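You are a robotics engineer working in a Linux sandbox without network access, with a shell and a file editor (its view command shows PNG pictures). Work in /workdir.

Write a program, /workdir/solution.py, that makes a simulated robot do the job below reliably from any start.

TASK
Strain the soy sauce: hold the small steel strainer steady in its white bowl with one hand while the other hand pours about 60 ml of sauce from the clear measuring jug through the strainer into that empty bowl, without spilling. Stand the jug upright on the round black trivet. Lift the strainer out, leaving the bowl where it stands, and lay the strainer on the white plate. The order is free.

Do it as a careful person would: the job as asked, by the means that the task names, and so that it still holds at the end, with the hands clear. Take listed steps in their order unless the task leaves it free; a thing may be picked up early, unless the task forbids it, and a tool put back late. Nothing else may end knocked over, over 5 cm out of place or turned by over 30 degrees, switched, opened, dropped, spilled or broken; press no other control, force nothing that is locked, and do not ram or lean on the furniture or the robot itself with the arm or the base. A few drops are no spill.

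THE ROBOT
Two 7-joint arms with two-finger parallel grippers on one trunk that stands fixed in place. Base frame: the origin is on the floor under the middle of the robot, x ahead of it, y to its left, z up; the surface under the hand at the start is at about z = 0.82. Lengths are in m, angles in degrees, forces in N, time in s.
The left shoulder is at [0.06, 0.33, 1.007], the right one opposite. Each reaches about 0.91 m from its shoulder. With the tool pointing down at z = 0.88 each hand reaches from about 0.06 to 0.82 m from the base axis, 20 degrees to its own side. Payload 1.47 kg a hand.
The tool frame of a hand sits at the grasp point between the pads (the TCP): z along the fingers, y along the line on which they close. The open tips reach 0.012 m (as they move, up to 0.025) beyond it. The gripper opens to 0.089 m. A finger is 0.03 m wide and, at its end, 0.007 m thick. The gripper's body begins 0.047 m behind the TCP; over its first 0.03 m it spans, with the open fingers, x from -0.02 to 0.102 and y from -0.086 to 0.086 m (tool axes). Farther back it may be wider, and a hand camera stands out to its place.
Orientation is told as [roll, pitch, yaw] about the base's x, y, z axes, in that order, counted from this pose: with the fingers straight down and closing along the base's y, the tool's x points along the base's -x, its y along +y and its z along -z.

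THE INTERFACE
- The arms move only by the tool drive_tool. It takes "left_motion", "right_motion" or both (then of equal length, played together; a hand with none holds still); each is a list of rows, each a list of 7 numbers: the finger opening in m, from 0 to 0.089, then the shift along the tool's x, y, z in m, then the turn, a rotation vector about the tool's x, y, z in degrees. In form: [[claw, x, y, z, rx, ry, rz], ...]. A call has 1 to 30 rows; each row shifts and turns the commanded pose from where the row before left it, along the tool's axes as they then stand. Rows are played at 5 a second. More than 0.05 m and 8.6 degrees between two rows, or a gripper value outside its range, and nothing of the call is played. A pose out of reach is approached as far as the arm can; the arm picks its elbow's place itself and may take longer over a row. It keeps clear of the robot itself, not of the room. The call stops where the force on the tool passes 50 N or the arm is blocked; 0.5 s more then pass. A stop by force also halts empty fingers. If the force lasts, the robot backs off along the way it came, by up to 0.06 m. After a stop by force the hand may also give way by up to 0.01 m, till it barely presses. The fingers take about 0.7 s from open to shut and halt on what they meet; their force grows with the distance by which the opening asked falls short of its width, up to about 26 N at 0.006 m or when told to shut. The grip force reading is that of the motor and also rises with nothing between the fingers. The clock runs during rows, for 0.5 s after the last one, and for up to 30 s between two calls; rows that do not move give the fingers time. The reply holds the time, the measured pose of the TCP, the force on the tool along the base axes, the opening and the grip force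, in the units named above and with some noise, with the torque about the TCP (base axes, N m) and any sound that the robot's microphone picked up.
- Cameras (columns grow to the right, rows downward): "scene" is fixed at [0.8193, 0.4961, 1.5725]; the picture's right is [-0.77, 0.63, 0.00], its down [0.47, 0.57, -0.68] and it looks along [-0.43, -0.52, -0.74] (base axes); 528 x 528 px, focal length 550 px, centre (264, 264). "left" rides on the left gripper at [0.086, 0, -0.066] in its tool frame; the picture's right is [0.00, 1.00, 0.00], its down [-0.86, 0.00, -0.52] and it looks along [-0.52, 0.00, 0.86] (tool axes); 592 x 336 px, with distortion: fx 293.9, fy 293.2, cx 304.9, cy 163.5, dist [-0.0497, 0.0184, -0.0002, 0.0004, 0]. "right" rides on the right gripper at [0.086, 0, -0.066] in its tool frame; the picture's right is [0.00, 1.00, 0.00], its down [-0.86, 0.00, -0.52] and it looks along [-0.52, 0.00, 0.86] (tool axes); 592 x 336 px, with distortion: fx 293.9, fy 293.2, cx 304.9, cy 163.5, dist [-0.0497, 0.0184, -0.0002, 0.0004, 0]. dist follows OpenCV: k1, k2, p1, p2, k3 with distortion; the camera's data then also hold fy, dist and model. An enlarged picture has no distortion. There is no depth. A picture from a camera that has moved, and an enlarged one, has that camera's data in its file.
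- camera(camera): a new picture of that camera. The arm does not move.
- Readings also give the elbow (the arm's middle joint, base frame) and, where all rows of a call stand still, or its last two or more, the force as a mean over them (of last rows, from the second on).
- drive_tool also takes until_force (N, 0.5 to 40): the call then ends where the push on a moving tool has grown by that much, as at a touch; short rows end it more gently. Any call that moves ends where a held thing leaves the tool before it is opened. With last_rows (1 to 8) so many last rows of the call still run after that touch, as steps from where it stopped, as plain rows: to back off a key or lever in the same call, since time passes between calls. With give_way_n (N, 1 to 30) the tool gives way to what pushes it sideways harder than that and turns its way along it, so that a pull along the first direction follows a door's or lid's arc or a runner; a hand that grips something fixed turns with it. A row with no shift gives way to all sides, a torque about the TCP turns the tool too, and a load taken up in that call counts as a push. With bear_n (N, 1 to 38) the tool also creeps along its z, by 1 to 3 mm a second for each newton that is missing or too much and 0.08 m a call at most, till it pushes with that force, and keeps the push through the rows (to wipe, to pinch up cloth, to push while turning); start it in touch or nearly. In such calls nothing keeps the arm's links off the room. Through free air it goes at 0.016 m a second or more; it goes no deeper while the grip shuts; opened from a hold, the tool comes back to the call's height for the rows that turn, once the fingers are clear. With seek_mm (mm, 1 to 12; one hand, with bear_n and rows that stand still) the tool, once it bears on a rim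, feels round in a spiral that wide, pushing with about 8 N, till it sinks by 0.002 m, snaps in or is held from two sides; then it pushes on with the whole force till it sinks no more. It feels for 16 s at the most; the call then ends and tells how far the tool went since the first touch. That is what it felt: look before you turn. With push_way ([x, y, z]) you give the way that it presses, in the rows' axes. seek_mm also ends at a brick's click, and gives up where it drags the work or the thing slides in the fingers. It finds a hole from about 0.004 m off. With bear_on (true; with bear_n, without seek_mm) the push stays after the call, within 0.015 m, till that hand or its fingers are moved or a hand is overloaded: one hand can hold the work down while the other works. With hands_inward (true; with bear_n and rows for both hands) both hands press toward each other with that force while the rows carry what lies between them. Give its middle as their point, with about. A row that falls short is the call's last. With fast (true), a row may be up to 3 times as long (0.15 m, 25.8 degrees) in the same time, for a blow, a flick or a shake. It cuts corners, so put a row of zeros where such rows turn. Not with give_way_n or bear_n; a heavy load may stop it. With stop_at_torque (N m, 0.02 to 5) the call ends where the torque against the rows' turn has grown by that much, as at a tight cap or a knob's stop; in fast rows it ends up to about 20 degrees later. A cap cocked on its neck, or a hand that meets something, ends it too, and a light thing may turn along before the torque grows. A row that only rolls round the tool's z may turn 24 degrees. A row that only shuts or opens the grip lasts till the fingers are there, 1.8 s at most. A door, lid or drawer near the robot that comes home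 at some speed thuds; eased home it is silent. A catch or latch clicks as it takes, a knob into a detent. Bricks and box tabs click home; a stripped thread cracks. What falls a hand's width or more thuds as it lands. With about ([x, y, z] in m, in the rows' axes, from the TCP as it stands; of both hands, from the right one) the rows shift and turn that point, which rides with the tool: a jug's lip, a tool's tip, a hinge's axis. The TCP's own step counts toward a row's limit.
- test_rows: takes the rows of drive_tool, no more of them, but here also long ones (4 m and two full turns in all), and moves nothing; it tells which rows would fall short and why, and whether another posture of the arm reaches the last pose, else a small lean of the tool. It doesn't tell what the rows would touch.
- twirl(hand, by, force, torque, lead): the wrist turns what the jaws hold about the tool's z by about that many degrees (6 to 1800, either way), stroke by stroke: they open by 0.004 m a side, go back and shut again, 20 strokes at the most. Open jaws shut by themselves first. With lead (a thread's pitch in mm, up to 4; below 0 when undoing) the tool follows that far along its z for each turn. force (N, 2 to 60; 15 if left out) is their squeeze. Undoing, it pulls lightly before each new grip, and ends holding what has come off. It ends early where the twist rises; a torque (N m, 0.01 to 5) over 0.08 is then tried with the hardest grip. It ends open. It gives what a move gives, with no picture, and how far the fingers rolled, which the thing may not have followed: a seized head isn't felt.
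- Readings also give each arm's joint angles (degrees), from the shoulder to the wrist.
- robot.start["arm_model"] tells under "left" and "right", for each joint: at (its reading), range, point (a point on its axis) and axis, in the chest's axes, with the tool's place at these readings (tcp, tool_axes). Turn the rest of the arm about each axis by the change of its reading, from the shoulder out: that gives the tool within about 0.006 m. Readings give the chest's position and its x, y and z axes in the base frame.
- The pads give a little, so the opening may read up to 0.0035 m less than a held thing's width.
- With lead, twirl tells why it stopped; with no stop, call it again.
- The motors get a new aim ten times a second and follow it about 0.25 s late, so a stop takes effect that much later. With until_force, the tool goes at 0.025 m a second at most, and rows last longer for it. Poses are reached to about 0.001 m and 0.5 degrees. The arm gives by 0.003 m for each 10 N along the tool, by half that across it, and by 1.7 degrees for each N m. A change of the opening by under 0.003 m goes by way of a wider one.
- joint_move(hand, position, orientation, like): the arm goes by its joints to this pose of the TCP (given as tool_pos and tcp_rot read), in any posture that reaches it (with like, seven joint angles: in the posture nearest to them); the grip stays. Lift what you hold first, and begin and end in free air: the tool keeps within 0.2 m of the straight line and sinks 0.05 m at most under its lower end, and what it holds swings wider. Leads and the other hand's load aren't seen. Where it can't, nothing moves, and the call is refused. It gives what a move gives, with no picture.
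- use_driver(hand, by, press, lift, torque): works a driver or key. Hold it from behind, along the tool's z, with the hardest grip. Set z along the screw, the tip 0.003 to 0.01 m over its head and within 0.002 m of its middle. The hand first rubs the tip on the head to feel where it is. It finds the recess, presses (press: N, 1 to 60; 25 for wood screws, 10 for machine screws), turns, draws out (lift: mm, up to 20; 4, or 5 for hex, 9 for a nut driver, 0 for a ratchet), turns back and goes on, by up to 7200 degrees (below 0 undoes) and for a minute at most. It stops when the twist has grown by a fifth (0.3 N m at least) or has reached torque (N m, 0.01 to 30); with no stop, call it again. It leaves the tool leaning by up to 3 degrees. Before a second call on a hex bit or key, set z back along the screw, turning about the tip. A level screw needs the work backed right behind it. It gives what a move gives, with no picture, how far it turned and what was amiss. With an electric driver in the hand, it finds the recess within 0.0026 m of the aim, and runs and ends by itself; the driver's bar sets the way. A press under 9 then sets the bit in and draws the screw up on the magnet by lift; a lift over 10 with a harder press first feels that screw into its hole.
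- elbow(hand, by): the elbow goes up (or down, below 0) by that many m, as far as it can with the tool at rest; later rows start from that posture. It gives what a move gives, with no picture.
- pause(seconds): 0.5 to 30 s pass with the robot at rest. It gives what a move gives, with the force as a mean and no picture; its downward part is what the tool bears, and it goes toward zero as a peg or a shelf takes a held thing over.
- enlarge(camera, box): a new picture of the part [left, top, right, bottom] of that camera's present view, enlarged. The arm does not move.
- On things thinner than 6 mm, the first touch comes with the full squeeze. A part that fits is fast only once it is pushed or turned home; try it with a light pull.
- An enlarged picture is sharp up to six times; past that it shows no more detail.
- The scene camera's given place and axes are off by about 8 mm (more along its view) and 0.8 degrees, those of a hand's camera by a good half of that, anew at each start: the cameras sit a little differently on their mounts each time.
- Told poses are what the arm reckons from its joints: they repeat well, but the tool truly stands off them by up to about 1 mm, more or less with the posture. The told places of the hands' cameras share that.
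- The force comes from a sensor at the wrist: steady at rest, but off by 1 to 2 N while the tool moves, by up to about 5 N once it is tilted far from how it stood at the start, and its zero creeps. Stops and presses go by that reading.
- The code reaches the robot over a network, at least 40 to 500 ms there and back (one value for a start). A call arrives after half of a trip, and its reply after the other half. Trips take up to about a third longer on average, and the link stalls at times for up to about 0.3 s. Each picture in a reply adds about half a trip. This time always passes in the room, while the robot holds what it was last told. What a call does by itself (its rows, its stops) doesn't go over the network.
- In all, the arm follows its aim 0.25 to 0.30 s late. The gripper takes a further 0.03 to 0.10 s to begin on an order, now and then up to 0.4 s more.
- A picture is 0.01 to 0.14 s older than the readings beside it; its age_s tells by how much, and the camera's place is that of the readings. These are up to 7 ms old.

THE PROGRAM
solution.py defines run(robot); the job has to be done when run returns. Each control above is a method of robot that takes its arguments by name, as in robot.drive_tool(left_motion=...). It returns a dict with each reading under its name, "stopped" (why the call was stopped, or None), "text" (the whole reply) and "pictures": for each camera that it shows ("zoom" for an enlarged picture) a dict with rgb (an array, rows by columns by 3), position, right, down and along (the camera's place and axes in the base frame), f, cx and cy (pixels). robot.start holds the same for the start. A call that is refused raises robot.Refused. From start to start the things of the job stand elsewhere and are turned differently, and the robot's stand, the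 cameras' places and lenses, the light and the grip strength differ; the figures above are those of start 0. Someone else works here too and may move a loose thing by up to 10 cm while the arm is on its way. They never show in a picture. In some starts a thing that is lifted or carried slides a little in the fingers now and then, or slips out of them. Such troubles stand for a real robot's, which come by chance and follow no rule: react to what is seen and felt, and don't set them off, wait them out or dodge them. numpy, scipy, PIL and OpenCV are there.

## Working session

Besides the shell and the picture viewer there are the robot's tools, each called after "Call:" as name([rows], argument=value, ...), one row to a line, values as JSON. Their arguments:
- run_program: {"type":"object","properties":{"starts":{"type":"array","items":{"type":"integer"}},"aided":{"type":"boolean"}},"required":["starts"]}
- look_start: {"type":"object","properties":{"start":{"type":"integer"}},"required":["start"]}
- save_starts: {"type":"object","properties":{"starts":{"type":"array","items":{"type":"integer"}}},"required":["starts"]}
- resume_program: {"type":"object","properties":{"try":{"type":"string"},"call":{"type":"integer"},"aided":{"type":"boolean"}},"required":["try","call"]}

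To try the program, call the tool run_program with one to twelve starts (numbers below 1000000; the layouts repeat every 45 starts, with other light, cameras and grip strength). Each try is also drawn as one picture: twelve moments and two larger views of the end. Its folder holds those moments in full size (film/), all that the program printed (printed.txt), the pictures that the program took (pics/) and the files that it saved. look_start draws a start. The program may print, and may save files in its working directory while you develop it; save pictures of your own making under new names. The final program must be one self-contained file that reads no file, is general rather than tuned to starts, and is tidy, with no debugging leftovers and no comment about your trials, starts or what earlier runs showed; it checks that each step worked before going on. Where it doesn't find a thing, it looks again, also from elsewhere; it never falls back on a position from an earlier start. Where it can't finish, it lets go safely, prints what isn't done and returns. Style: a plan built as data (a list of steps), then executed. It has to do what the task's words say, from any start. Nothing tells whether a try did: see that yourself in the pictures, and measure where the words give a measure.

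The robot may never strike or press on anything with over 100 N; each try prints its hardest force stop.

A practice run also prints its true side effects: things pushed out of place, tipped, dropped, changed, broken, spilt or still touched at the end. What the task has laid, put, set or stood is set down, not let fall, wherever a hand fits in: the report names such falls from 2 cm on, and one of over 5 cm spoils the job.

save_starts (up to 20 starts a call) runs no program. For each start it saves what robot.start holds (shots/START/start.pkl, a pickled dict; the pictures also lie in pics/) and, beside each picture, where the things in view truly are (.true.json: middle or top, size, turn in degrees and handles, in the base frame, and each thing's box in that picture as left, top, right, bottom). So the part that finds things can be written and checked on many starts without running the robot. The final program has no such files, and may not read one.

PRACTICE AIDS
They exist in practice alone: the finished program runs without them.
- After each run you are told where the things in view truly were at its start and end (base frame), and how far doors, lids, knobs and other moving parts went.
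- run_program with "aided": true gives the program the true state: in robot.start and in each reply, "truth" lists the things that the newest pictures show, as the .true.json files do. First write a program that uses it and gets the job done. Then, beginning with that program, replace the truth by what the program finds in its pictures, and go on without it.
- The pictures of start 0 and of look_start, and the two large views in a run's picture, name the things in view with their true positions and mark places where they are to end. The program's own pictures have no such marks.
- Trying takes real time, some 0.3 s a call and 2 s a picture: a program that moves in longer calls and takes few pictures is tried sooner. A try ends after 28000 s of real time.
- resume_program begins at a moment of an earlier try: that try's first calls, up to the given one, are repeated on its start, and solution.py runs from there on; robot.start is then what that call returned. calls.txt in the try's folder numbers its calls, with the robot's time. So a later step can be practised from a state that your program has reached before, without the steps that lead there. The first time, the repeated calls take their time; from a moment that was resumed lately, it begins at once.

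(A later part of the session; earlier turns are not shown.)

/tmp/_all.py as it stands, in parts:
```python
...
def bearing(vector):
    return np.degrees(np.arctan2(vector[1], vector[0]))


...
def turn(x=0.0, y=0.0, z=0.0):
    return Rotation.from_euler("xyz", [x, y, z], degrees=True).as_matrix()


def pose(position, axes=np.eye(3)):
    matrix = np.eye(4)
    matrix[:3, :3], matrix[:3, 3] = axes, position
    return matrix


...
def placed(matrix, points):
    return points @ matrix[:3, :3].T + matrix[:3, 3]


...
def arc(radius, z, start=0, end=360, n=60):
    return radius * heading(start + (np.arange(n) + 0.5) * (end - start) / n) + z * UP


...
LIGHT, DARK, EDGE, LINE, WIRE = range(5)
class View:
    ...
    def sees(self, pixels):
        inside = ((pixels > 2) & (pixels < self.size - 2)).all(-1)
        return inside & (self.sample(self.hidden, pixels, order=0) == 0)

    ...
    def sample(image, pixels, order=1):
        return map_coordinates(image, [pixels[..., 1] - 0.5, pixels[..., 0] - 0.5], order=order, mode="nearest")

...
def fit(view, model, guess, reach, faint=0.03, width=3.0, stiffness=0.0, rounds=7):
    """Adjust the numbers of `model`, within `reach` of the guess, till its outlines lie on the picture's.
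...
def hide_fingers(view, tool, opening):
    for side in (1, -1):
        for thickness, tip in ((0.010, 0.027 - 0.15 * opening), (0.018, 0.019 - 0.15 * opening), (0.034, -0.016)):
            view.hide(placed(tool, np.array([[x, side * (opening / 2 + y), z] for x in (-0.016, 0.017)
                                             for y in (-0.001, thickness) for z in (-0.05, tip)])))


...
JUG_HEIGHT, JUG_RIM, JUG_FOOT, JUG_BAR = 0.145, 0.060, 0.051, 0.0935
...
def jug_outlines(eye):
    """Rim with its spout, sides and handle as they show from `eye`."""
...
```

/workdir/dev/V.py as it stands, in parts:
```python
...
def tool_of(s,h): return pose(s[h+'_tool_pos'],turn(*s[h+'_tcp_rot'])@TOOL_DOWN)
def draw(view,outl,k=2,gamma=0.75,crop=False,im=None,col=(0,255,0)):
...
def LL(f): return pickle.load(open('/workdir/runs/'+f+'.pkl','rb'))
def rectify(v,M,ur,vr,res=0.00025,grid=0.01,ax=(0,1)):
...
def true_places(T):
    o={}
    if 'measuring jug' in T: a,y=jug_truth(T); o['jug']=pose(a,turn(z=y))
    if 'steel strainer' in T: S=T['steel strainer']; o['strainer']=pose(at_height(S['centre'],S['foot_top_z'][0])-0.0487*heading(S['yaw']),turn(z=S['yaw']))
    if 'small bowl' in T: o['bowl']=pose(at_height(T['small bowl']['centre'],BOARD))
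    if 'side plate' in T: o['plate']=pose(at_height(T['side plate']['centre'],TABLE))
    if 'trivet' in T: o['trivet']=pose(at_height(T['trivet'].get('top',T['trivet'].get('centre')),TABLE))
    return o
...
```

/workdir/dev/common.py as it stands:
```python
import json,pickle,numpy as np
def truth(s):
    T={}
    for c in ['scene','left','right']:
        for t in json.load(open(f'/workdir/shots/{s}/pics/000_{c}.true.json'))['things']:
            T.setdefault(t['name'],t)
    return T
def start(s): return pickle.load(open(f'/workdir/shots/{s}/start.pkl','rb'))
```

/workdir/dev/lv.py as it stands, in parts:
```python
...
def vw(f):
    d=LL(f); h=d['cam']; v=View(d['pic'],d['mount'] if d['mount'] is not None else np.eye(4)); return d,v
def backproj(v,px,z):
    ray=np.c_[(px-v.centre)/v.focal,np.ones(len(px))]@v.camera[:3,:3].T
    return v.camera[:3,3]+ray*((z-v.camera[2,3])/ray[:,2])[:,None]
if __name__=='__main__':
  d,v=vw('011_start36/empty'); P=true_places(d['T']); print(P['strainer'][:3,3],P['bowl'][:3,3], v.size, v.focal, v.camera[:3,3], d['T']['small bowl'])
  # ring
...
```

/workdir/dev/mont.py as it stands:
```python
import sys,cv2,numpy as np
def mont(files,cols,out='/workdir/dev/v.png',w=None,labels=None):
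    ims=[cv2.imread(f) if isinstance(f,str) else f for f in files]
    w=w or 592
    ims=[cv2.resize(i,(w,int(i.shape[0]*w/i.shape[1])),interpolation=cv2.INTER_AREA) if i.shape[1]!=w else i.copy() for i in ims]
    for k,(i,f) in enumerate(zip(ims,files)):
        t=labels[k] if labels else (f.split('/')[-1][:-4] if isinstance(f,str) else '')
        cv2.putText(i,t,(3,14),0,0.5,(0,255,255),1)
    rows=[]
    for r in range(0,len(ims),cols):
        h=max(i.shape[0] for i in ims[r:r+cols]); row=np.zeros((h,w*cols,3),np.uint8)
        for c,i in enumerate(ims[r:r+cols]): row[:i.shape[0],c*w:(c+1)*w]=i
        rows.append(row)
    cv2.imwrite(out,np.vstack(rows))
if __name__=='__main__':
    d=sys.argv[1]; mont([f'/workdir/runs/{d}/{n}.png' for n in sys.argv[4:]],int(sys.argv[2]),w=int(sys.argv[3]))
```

View /workdir/dev/v.png

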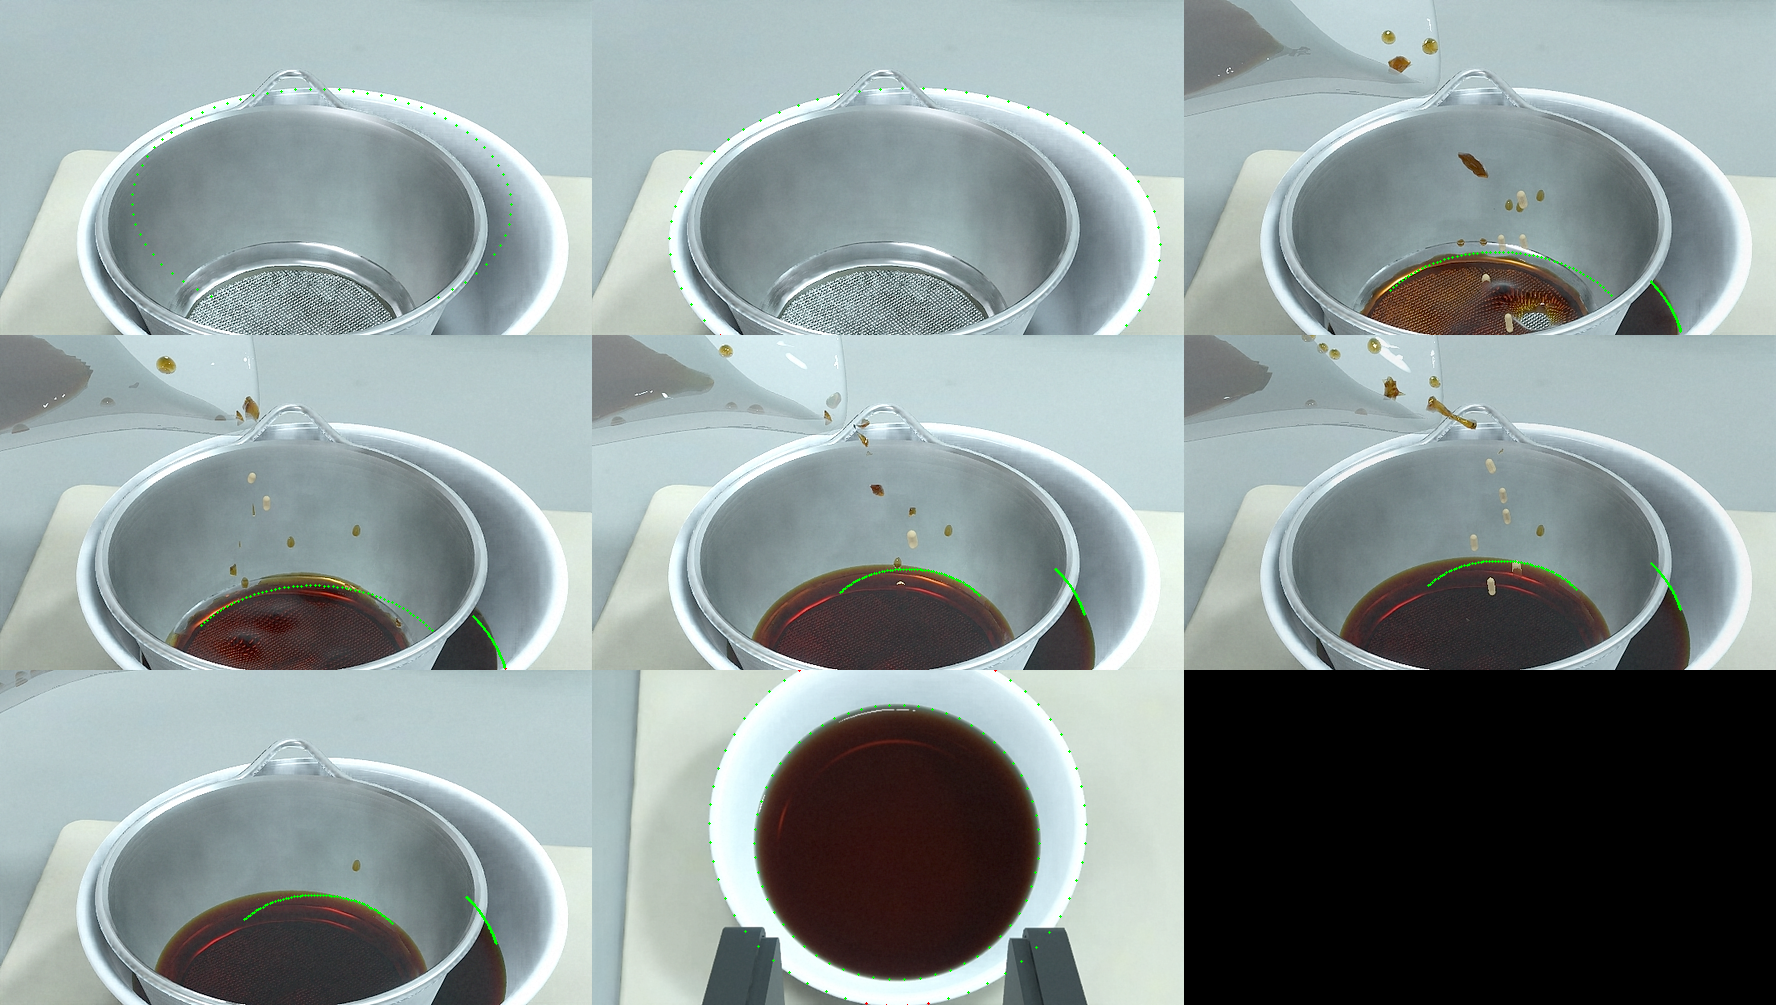

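```bash
cd /workdir/dev; cat > lv2.py <<'EOF'
from lv import *
def edge_pts(v,c,angs,r0,r1,th=0.5):
    out=[]
    for a in angs:
        w=np.array([np.cos(np.radians(a)),-np.sin(np.radians(a))]); t=np.arange(r0,r1,0.5); px=c+t[:,None]*w
        ok=v.sees(px); g=v.sample(v.rgb[...,2].copy(),px); 
        hi=np.median(g[ok][-8:]); i=np.argmax(g>45+th*(hi-45)); out.append(px[i])
    return np.array(out)
d,v=vw('011_start36/empty'); P=true_places(d['T'])
m=lambda x:[(arc(x[3],x[2],60,130)+[x[0],x[1],0],EDGE),(arc(x[3],x[2],-130,-40)+[x[0],x[1],0],EDGE)]
# hand-picked ring points (top centre of wire)
pts=np.array([[101,225],[481,222],[400,131],[180,130],[150,305],[425,305]],float)
q=backproj(v,pts,0.8725); r=least_squares(lambda x:np.hypot(*(q[:,:2]-x[:2]).T)-x[2],[0.615,0.011,0.038]); print(r.x,r.fun); K=np.array([*r.x[:2],0]); B=np.array([0.6158,0.0057,0])
ims=[]
for n in ['p70','p71','p72','pend']:
    d,v=vw('011_start36/'+n); v.hidden[:]=0
    L={'p70':105,'p71':125,'p72':135,'pend':135}[n]
    e=edge_pts(v,np.array([291,325.]),np.arange(15,166,5),40,L+14,0.6)
    def res(x): q=backproj(v,e,x[1]); return np.hypot(*(q-K)[:,:2].T)-x[0]
    r=least_squares(res,[0.029,0.84],loss='soft_l1',f_scale=0.0002); x=r.x; im=draw(v,[(arc(x[0],x[1])+K,DARK)],k=1)
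    e2=[]
    for row in range(300,334,4):
        g=v.rgb[row,:,2]; c=np.where(g[450:540]<70)[0]
        if len(c): e2.append([451+c.max(),row+.5])
    rb=np.hypot(*(backproj(v,np.array(e2),x[1])-B)[:,:2].T); print(n,x,np.abs(r.fun).mean(),rb)
    for p in e: cv2.circle(im,tuple(p.astype(int)),2,(255,0,0),-1)
    ims.append(im)
d,v=vw('011_start36/p69')
for n in ('p68','p69'):
    d,v=vw('011_start36/'+n); e2=[]
    for row in range(312,334,4):
        g=v.rgb[row,:,2]; c=np.where(g[450:540]<70)[0]
        if len(c): e2.append([451+c.max(),row+.5])
    for z in (0.829,0.831,0.833,0.835): print(n,z,np.hypot(*(backproj(v,np.array(e2),z)-B)[:,:2].T))
mont(ims,2)
EOF
python lv2.py
```

```text
[0.6078 0.0115 0.0367] [ 0.0001  0.0006 -0.0002 -0.      0.0001 -0.0005]
p70 [0.0247 0.846 ] 0.0015164938568510895 [0.0388 0.0392 0.0394 0.0397 0.0398 0.0401 0.0403 0.0405 0.0407]
p71 [0.0297 0.8451] 0.000527072272334201 [0.041  0.0412 0.0411 0.0414 0.0414 0.0415 0.0414 0.0415 0.0417]
p72 [0.0303 0.8468] 0.00107462523169073 [0.0415 0.0417 0.0417 0.0417 0.0418 0.0419 0.0419 0.0419 0.0417]
pend [0.1401 0.9754] 9.372252078363881e-13 [0.1475 0.1475 0.1475 0.1475 0.1475 0.1475 0.1475 0.1475 0.1475]
p68 0.829 [0.0425 0.0425 0.0423 0.0421 0.0419 0.0416]
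p68 0.831 [0.0414 0.0414 0.0413 0.0411 0.0411 0.0408]
p68 0.833 [0.0404 0.0405 0.0404 0.0403 0.0403 0.0401]
p68 0.835 [0.0394 0.0396 0.0396 0.0396 0.0397 0.0396]
p69 0.829 [0.0447 0.0449 0.0447 0.0443 0.0439 0.0436]
p69 0.831 [0.0436 0.0439 0.0437 0.0434 0.043  0.0428]
p69 0.833 [0.0426 0.0429 0.0428 0.0425 0.0423 0.0421]
p69 0.835 [0.0416 0.042  0.042  0.0418 0.0416 0.0415]
```

View /workdir/dev/v.png

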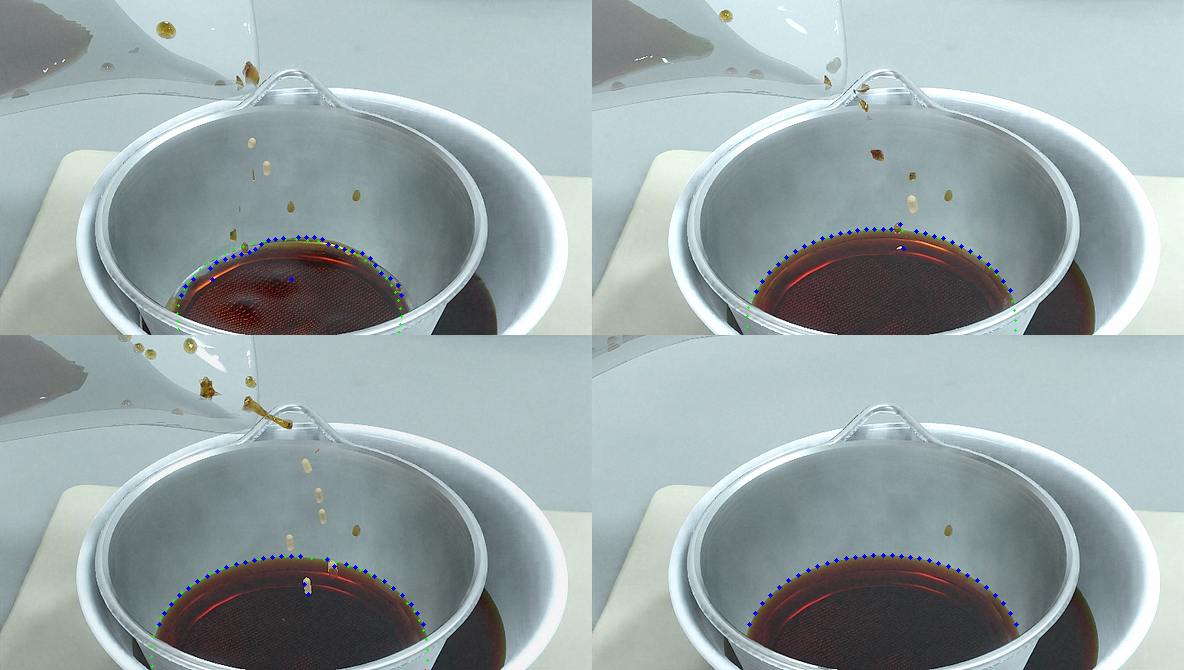

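```bash
cd /workdir/dev; cat > lv3.py <<'EOF'
from lv import *
ims=[]
for n in ['l1','l2','shigh','spre','sgrip','empty','plateend','laid']:
    d,v=vw('011_start36/'+n); P=true_places(d['T']); S=P['strainer']
    M=S@pose([0,0,0.043],turn(z=180))
    im=rectify(v,M@pose([0,0,0],turn(z=-90)),(-0.06,0.06),(-0.16,0.07),res=0.0003); ims.append(im); print(n,d['T']['steel strainer'],v.camera[:3,3])
mont(ims,4,w=400,labels=['l1','l2','shigh','spre','sgrip','empty','plateend','laid'])
EOF
python lv3.py
```

```text
l1 {'name': 'steel strainer', 'centre': [0.569, 0.005, 0.851], 'size': [0.203, 0.081, 0.046], 'yaw': -173.0, 'tilt': 0, 'foot_top_z': [0.828, 0.874]} [0.4053 0.1416 1.3154]
l2 {'name': 'steel strainer', 'centre': [0.569, 0.005, 0.851], 'size': [0.203, 0.081, 0.046], 'yaw': -173.0, 'tilt': 0, 'foot_top_z': [0.828, 0.874]} [0.5407 0.1223 1.2456]
shigh {'name': 'steel strainer', 'centre': [0.569, 0.005, 0.851], 'size': [0.203, 0.081, 0.046], 'yaw': -173.0, 'tilt': 0, 'foot_top_z': [0.828, 0.874]} [ 0.4627 -0.006   1.1373]
spre {'name': 'steel strainer', 'centre': [0.569, 0.005, 0.851], 'size': [0.203, 0.081, 0.046], 'yaw': -173.0, 'tilt': 0, 'foot_top_z': [0.828, 0.874]} [ 0.4506 -0.0076  1.0227]
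sgrip {'name': 'steel strainer', 'centre': [0.569, 0.005, 0.851], 'size': [0.203, 0.081, 0.046], 'yaw': -173.0, 'tilt': 0, 'foot_top_z': [0.828, 0.874]} [ 0.4687 -0.0055  0.9754]
empty {'name': 'steel strainer', 'centre': [0.569, 0.005, 0.851], 'size': [0.203, 0.081, 0.046], 'yaw': -173.0, 'tilt': 0, 'foot_top_z': [0.828, 0.874]} [ 0.4687 -0.0055  0.9754]
plateend {'name': 'steel strainer', 'centre': [0.328, -0.207, 0.849], 'size': [0.203, 0.081, 0.046], 'yaw': 110.0, 'tilt': 0, 'foot_top_z': [0.826, 0.872]} [ 0.2988 -0.1228  1.1529]
laid {'name': 'steel strainer', 'centre': [0.328, -0.207, 0.849], 'size': [0.203, 0.081, 0.046], 'yaw': 110.0, 'tilt': 0, 'foot_top_z': [0.826, 0.873]} [ 0.2941 -0.1125  0.9742]
```

View /workdir/dev/v.png

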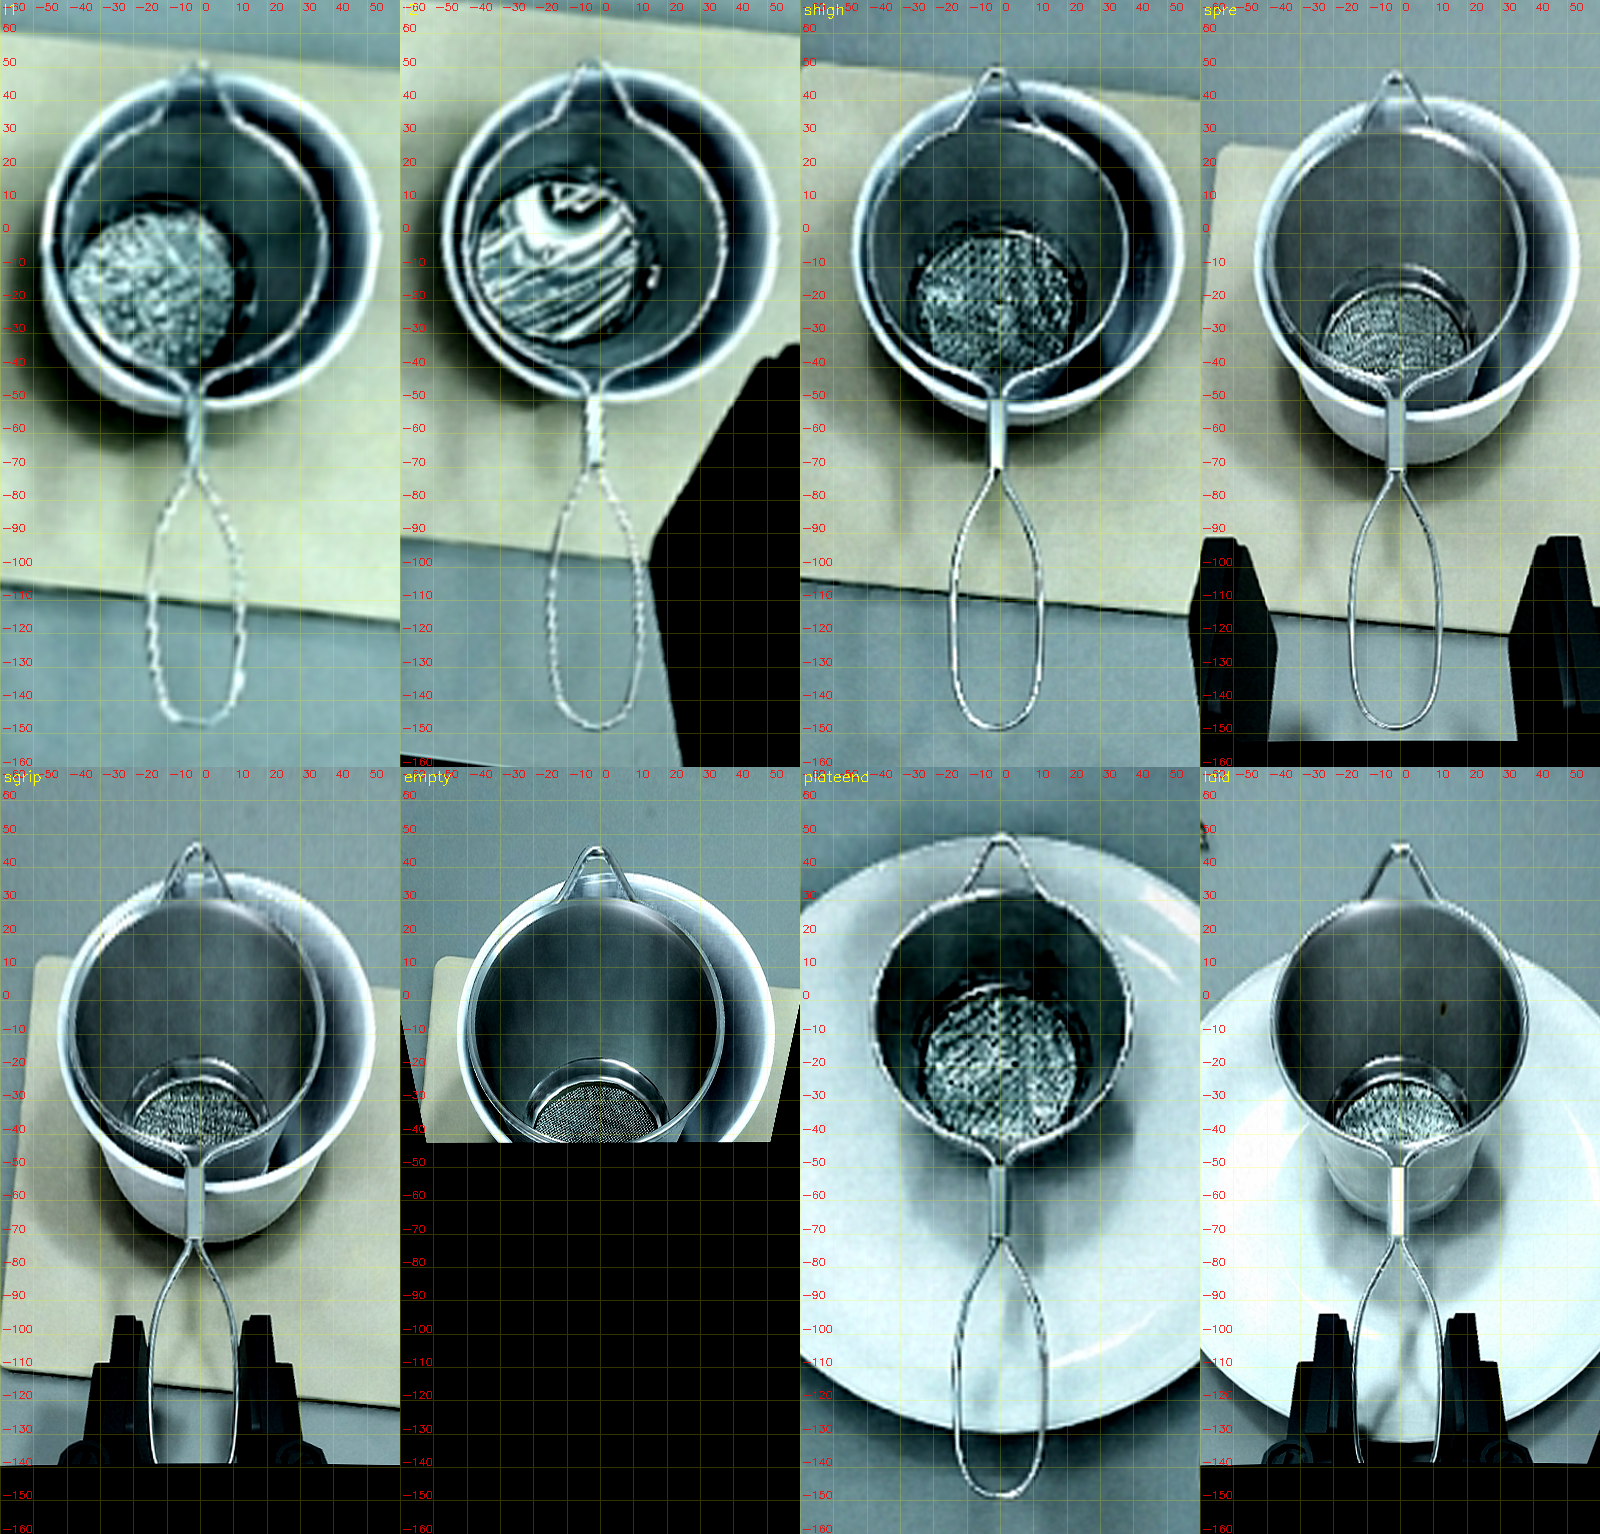

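```bash
cd /workdir/dev; ls ../runs/011_start36/pics | wc -l; ls ../runs/011_start36/*.pkl | wc -l; python - <<'EOF'
from V import *
s=start(0); m=s['arm_model']['left']; print(m['range']); print(np.array(m['point'])); print(s['arm_model']['right']['range'])
from lv import *
ims=[]
def held_model(d,v):
    T=tool_of(d['last'],'left'); return T@d['load']
def mv(M,x):
    g=np.array([JUG_BAR,0,0.101]); return M@pose(g+x[:3],turn(*x[3:6]))@pose(-g)
for n in ['gripped','lifted','hover','t58','t72','back','hover2','down']:
    d,v=vw('011_start36/'+n); hide_fingers(v,tool_of(d['last'],'left'),0.01); v.hidden[:]=0
    if d['load'] is None: d['load']=LL('011_start36/lifted')['load']
    M=held_model(d,v)
    def model(x):
        P=mv(M,x); eye=placed(np.linalg.inv(P),v.camera[:3,3]); return [(placed(P,p),k) for p,k in jug_outlines(eye)]
    x,s=fit(v,model,np.zeros(6),[0.002,0.008,0.008,6,4,4],faint=0.02,width=4,stiffness=0.03); P=mv(M,x)
    c=placed(P,np.array([0.0135,0,0.0725])); J=d['T']['measuring jug']
    print(n,x*[1e3,1e3,1e3,1,1,1],round(s,2),c,round(np.degrees(np.arccos(P[2,2])),1),round(bearing(P[:,0]),1),'truth',J['centre'],J['tilt'],J['yaw'])
    im=draw(v,model(x),k=1)
    if P[2,2]>0.9:
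        def lev(h):
            r=0.0492+h[0]*0.06+h[1]; return [(placed(P,np.array([0,0,h[0]]))+arc(r,0,bearing(P[:,0])-150,bearing(P[:,0])+10),DARK)]
        h,s2=fit(v,lev,[0.02,0],[0.012,0.002],faint=0.05); print('    level',h,s2); im=draw(v,lev(h),k=1,im=im,col=(255,0,0))
    ims.append(im)
mont(ims,3)
EOF
```

```text
88
41
[[-175.0, 175.0], [-116.0, 118.0], [-175.0, 175.0], [-3.0, 181.0], [-175.0, 175.0], [-95.0, 178.0], [-175.0, 175.0]]
[[ 0.06    0.33    0.    ]
 [ 0.06    0.33    0.    ]
 [-0.0048  0.4538  0.2576]
 [ 0.033   0.4255  0.2806]
 [ 0.2879  0.2316  0.4245]
 [ 0.2879  0.2316  0.4245]
 [ 0.3463  0.1829  0.3275]]
[[-175.0, 175.0], [-116.0, 118.0], [-175.0, 175.0], [-3.0, 181.0], [-175.0, 175.0], [-95.0, 178.0], [-175.0, 175.0]]
gripped [ 0.2365 -0.3261  4.1541  1.5574 -0.7722 -1.1843] 0.8 [0.3249 0.1629 0.897 ] 1.4 148.7 truth [0.327, 0.165, 0.893] 0 150.0
    level [0.0227 0.0027] 0.8448275862068966
lifted [ 0.0491  0.7846  5.251   1.9659 -1.0963 -1.6462] 0.84 [0.3228 0.1624 0.9355] 2.3 148.3 truth [0.326, 0.167, 0.929] 2 150.0
    level [0.0248 0.003 ] 0.7543859649122807
hover [ 0.3328 -1.0538  4.3572  4.3285 -2.5757  0.357 ] 0.98 [0.5862 0.2236 0.9316] 5.0 109.6 truth [0.589, 0.222, 0.93] 4 111.0
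    level [0.0258 0.0004] 0.8771929824561403
t58 [ 1.0967  1.4468  4.3694  4.7323 -0.3449 -0.1916] 0.83 [0.6128 0.1199 0.9525] 58.3 89.2 truth [0.619, 0.124, 0.95] 60 94.0
t72 [ 0.7389  0.7053  4.2183  3.8144 -1.6763  0.819 ] 0.87 [0.6152 0.1101 0.9531] 73.5 92.2 truth [0.618, 0.112, 0.952] 74 97.0
back [ 0.9714  0.1398  4.8149  4.1649 -1.8924  0.1306] 0.86 [0.5719 0.1681 0.9313] 4.6 105.0 truth [0.576, 0.167, 0.928] 4 107.0
    level [0.0155 0.0022] 0.8035714285714286
hover2 [ 0.159   0.0037  4.5969  4.3318 -2.3679  0.4058] 0.93 [0.585  0.2235 0.9331] 4.9 109.7 truth [0.589, 0.222, 0.931] 4 111.0
    level [0.0166 0.0004] 0.875
down [ 0.6122  3.0372  5.2456  1.7677 -1.4944 -0.3498] 0.93 [0.5836 0.2218 0.9127] 1.6 109.1 truth [0.588, 0.22, 0.91] 0 108.0
    level [0.0153 0.0005] 0.8392857142857143
```

View /workdir/dev/v.png

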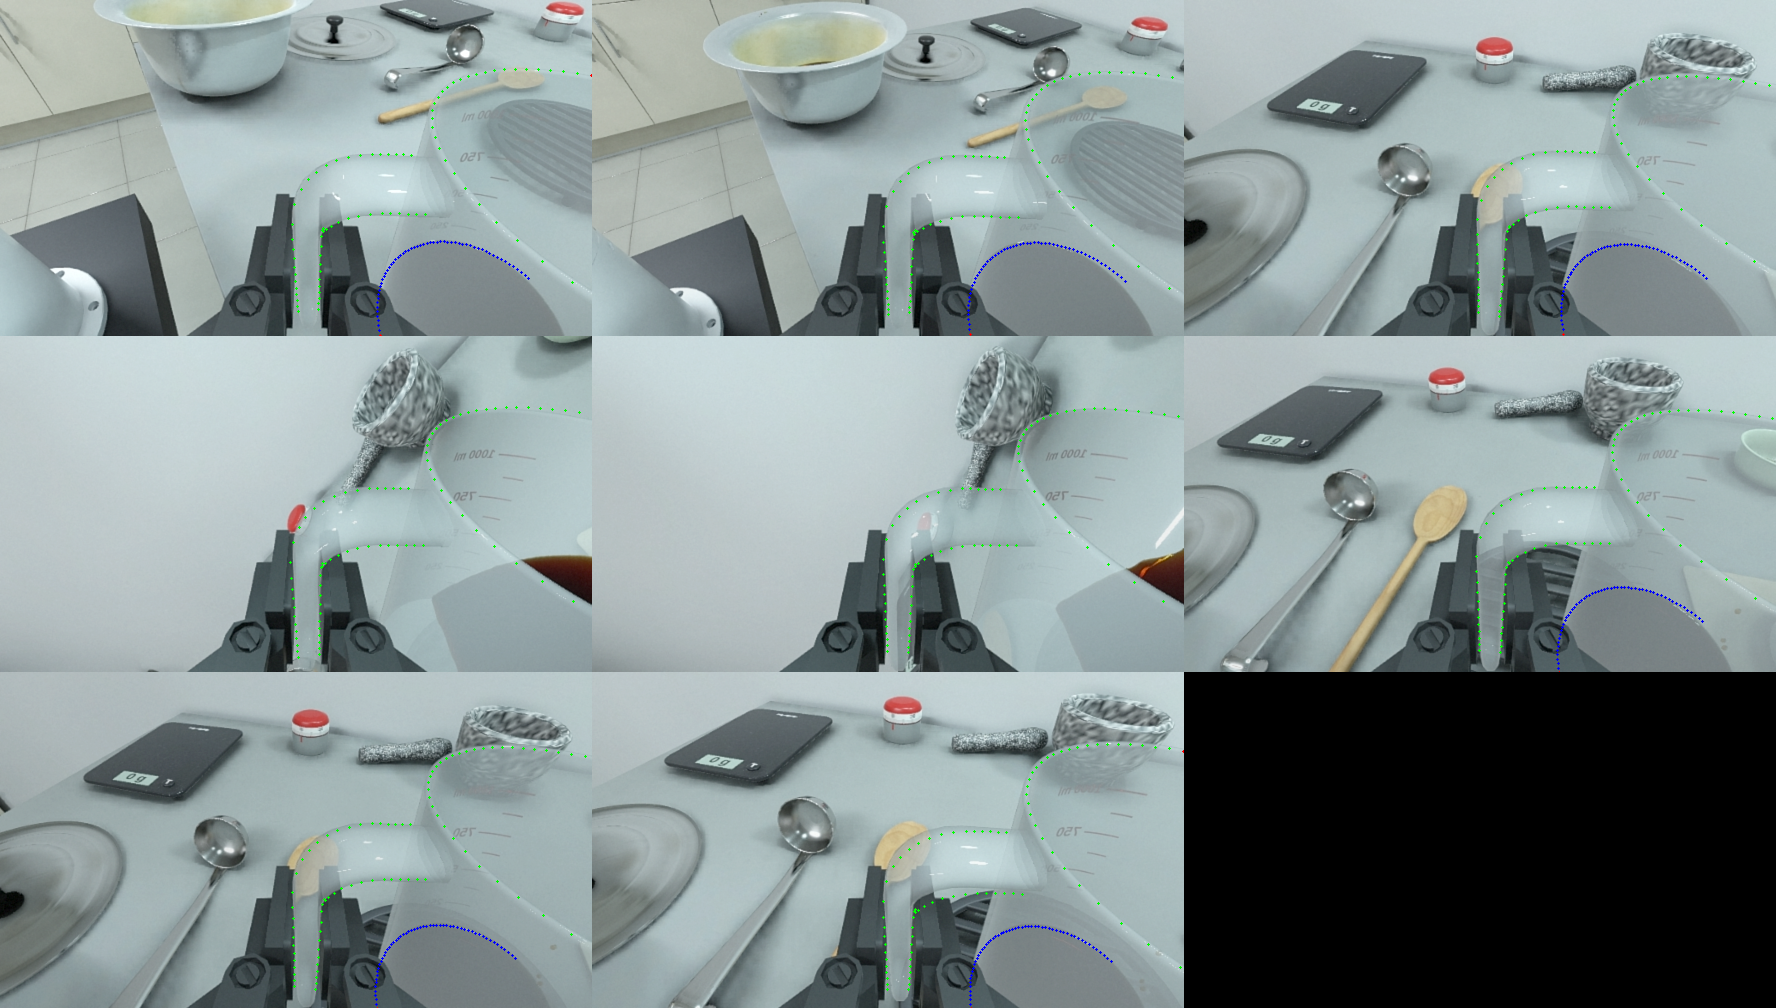

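```bash
cd /workdir/dev; cat t2.py; python - <<'EOF'
from lv import *
ims=[];lab=[]
for n in ['l1','l2','shigh','hover2r','slift','jugend']:
    d,v=vw('011_start36/'+n); P=true_places(d['T'])['trivet']
    ims.append(rectify(v,P@pose([0,0,0.018],turn(z=-90)),(-0.11,0.11),(-0.13,0.11),res=0.0005)); lab.append(n)
print(d['T']['trivet'])
d,v=vw('011_start36/plateend'); P=true_places(d['T'])['plate']
ims.append(rectify(v,P@pose([0,0,0.0195],turn(z=-160)),(-0.11,0.11),(-0.13,0.11),res=0.0005)); lab.append('plate')
d,v=vw('011_start36/overplate'); 
ims.append(rectify(v,P@pose([0,0,0.0195],turn(z=-160)),(-0.11,0.11),(-0.13,0.11),res=0.0005)); lab.append('plate')
mont(ims,4,w=440,labels=lab)
EOF
```

```text
from V import *
name=sys.argv[1]; sh=SHAPES[name]; ims=[]; lab=[]; G=[];Bd=[]; t=time.time()
for s in range(int(sys.argv[2]),int(sys.argv[3])):
    S=start(s); P=true_places(truth(s))[name]
    for h in('left','right'):
        v=sview(S,h); vis=v.sees(trace(v,sh.seen_from(v,P))[0]).mean()
        sh.find(v,P[2,3],[(0.15,0.95),(-0.6,0.55)])
        good=[(sc,p) for p,sc in sh.all if apart(p[:3,3],P[:3,3])<0.015 and (sh.round or gap(p,P)[1]<10)]
        bad=[(sc,p) for p,sc in sh.all if not(apart(p[:3,3],P[:3,3])<0.015 and (sh.round or gap(p,P)[1]<10))]
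        g=max(good,key=lambda x:x[0]) if good else None; b=max(bad,key=lambda x:x[0]) if bad else (0,P)
        if g: G.append([vis,g[0],*(1000*(g[1]-P)[:2,3]),0 if sh.round else wrap(bearing(g[1][:,0])-bearing(P[:,0]))])
        Bd.append(b[0])
        if (vis>0.7 and (not g or g[0]<sh.enough)) or b[0]>sh.enough-0.05:
            print(s,h,'vis %.2f'%vis,'good',g and round(g[0],2),'bad %.2f'%b[0],b[1][:2,3])
            if len(ims)<12:
                im=draw(v,sh.seen_from(v,b[1]),k=1,col=(255,0,255)); ims.append(draw(v,sh.seen_from(v,g[1]) if g else None,k=1,im=im)); lab.append('%d %s'%(s,h))
G=np.array(G); print(len(G),'mean',G.mean(0),'sd',G.std(0),'min',G.min(0),'max',G.max(0),'bad',np.sort(Bd)[-5:],time.time()-t)
if ims: mont(ims,3,labels=lab,out='/workdir/dev/v_%s.png'%name)
{'name': 'trivet', 'centre': [0.592, 0.21, 0.829], 'size': [0.18, 0.18, 0.018], 'yaw': -90.0, 'tilt': 0, 'foot_top_z': [0.82, 0.838]}
```

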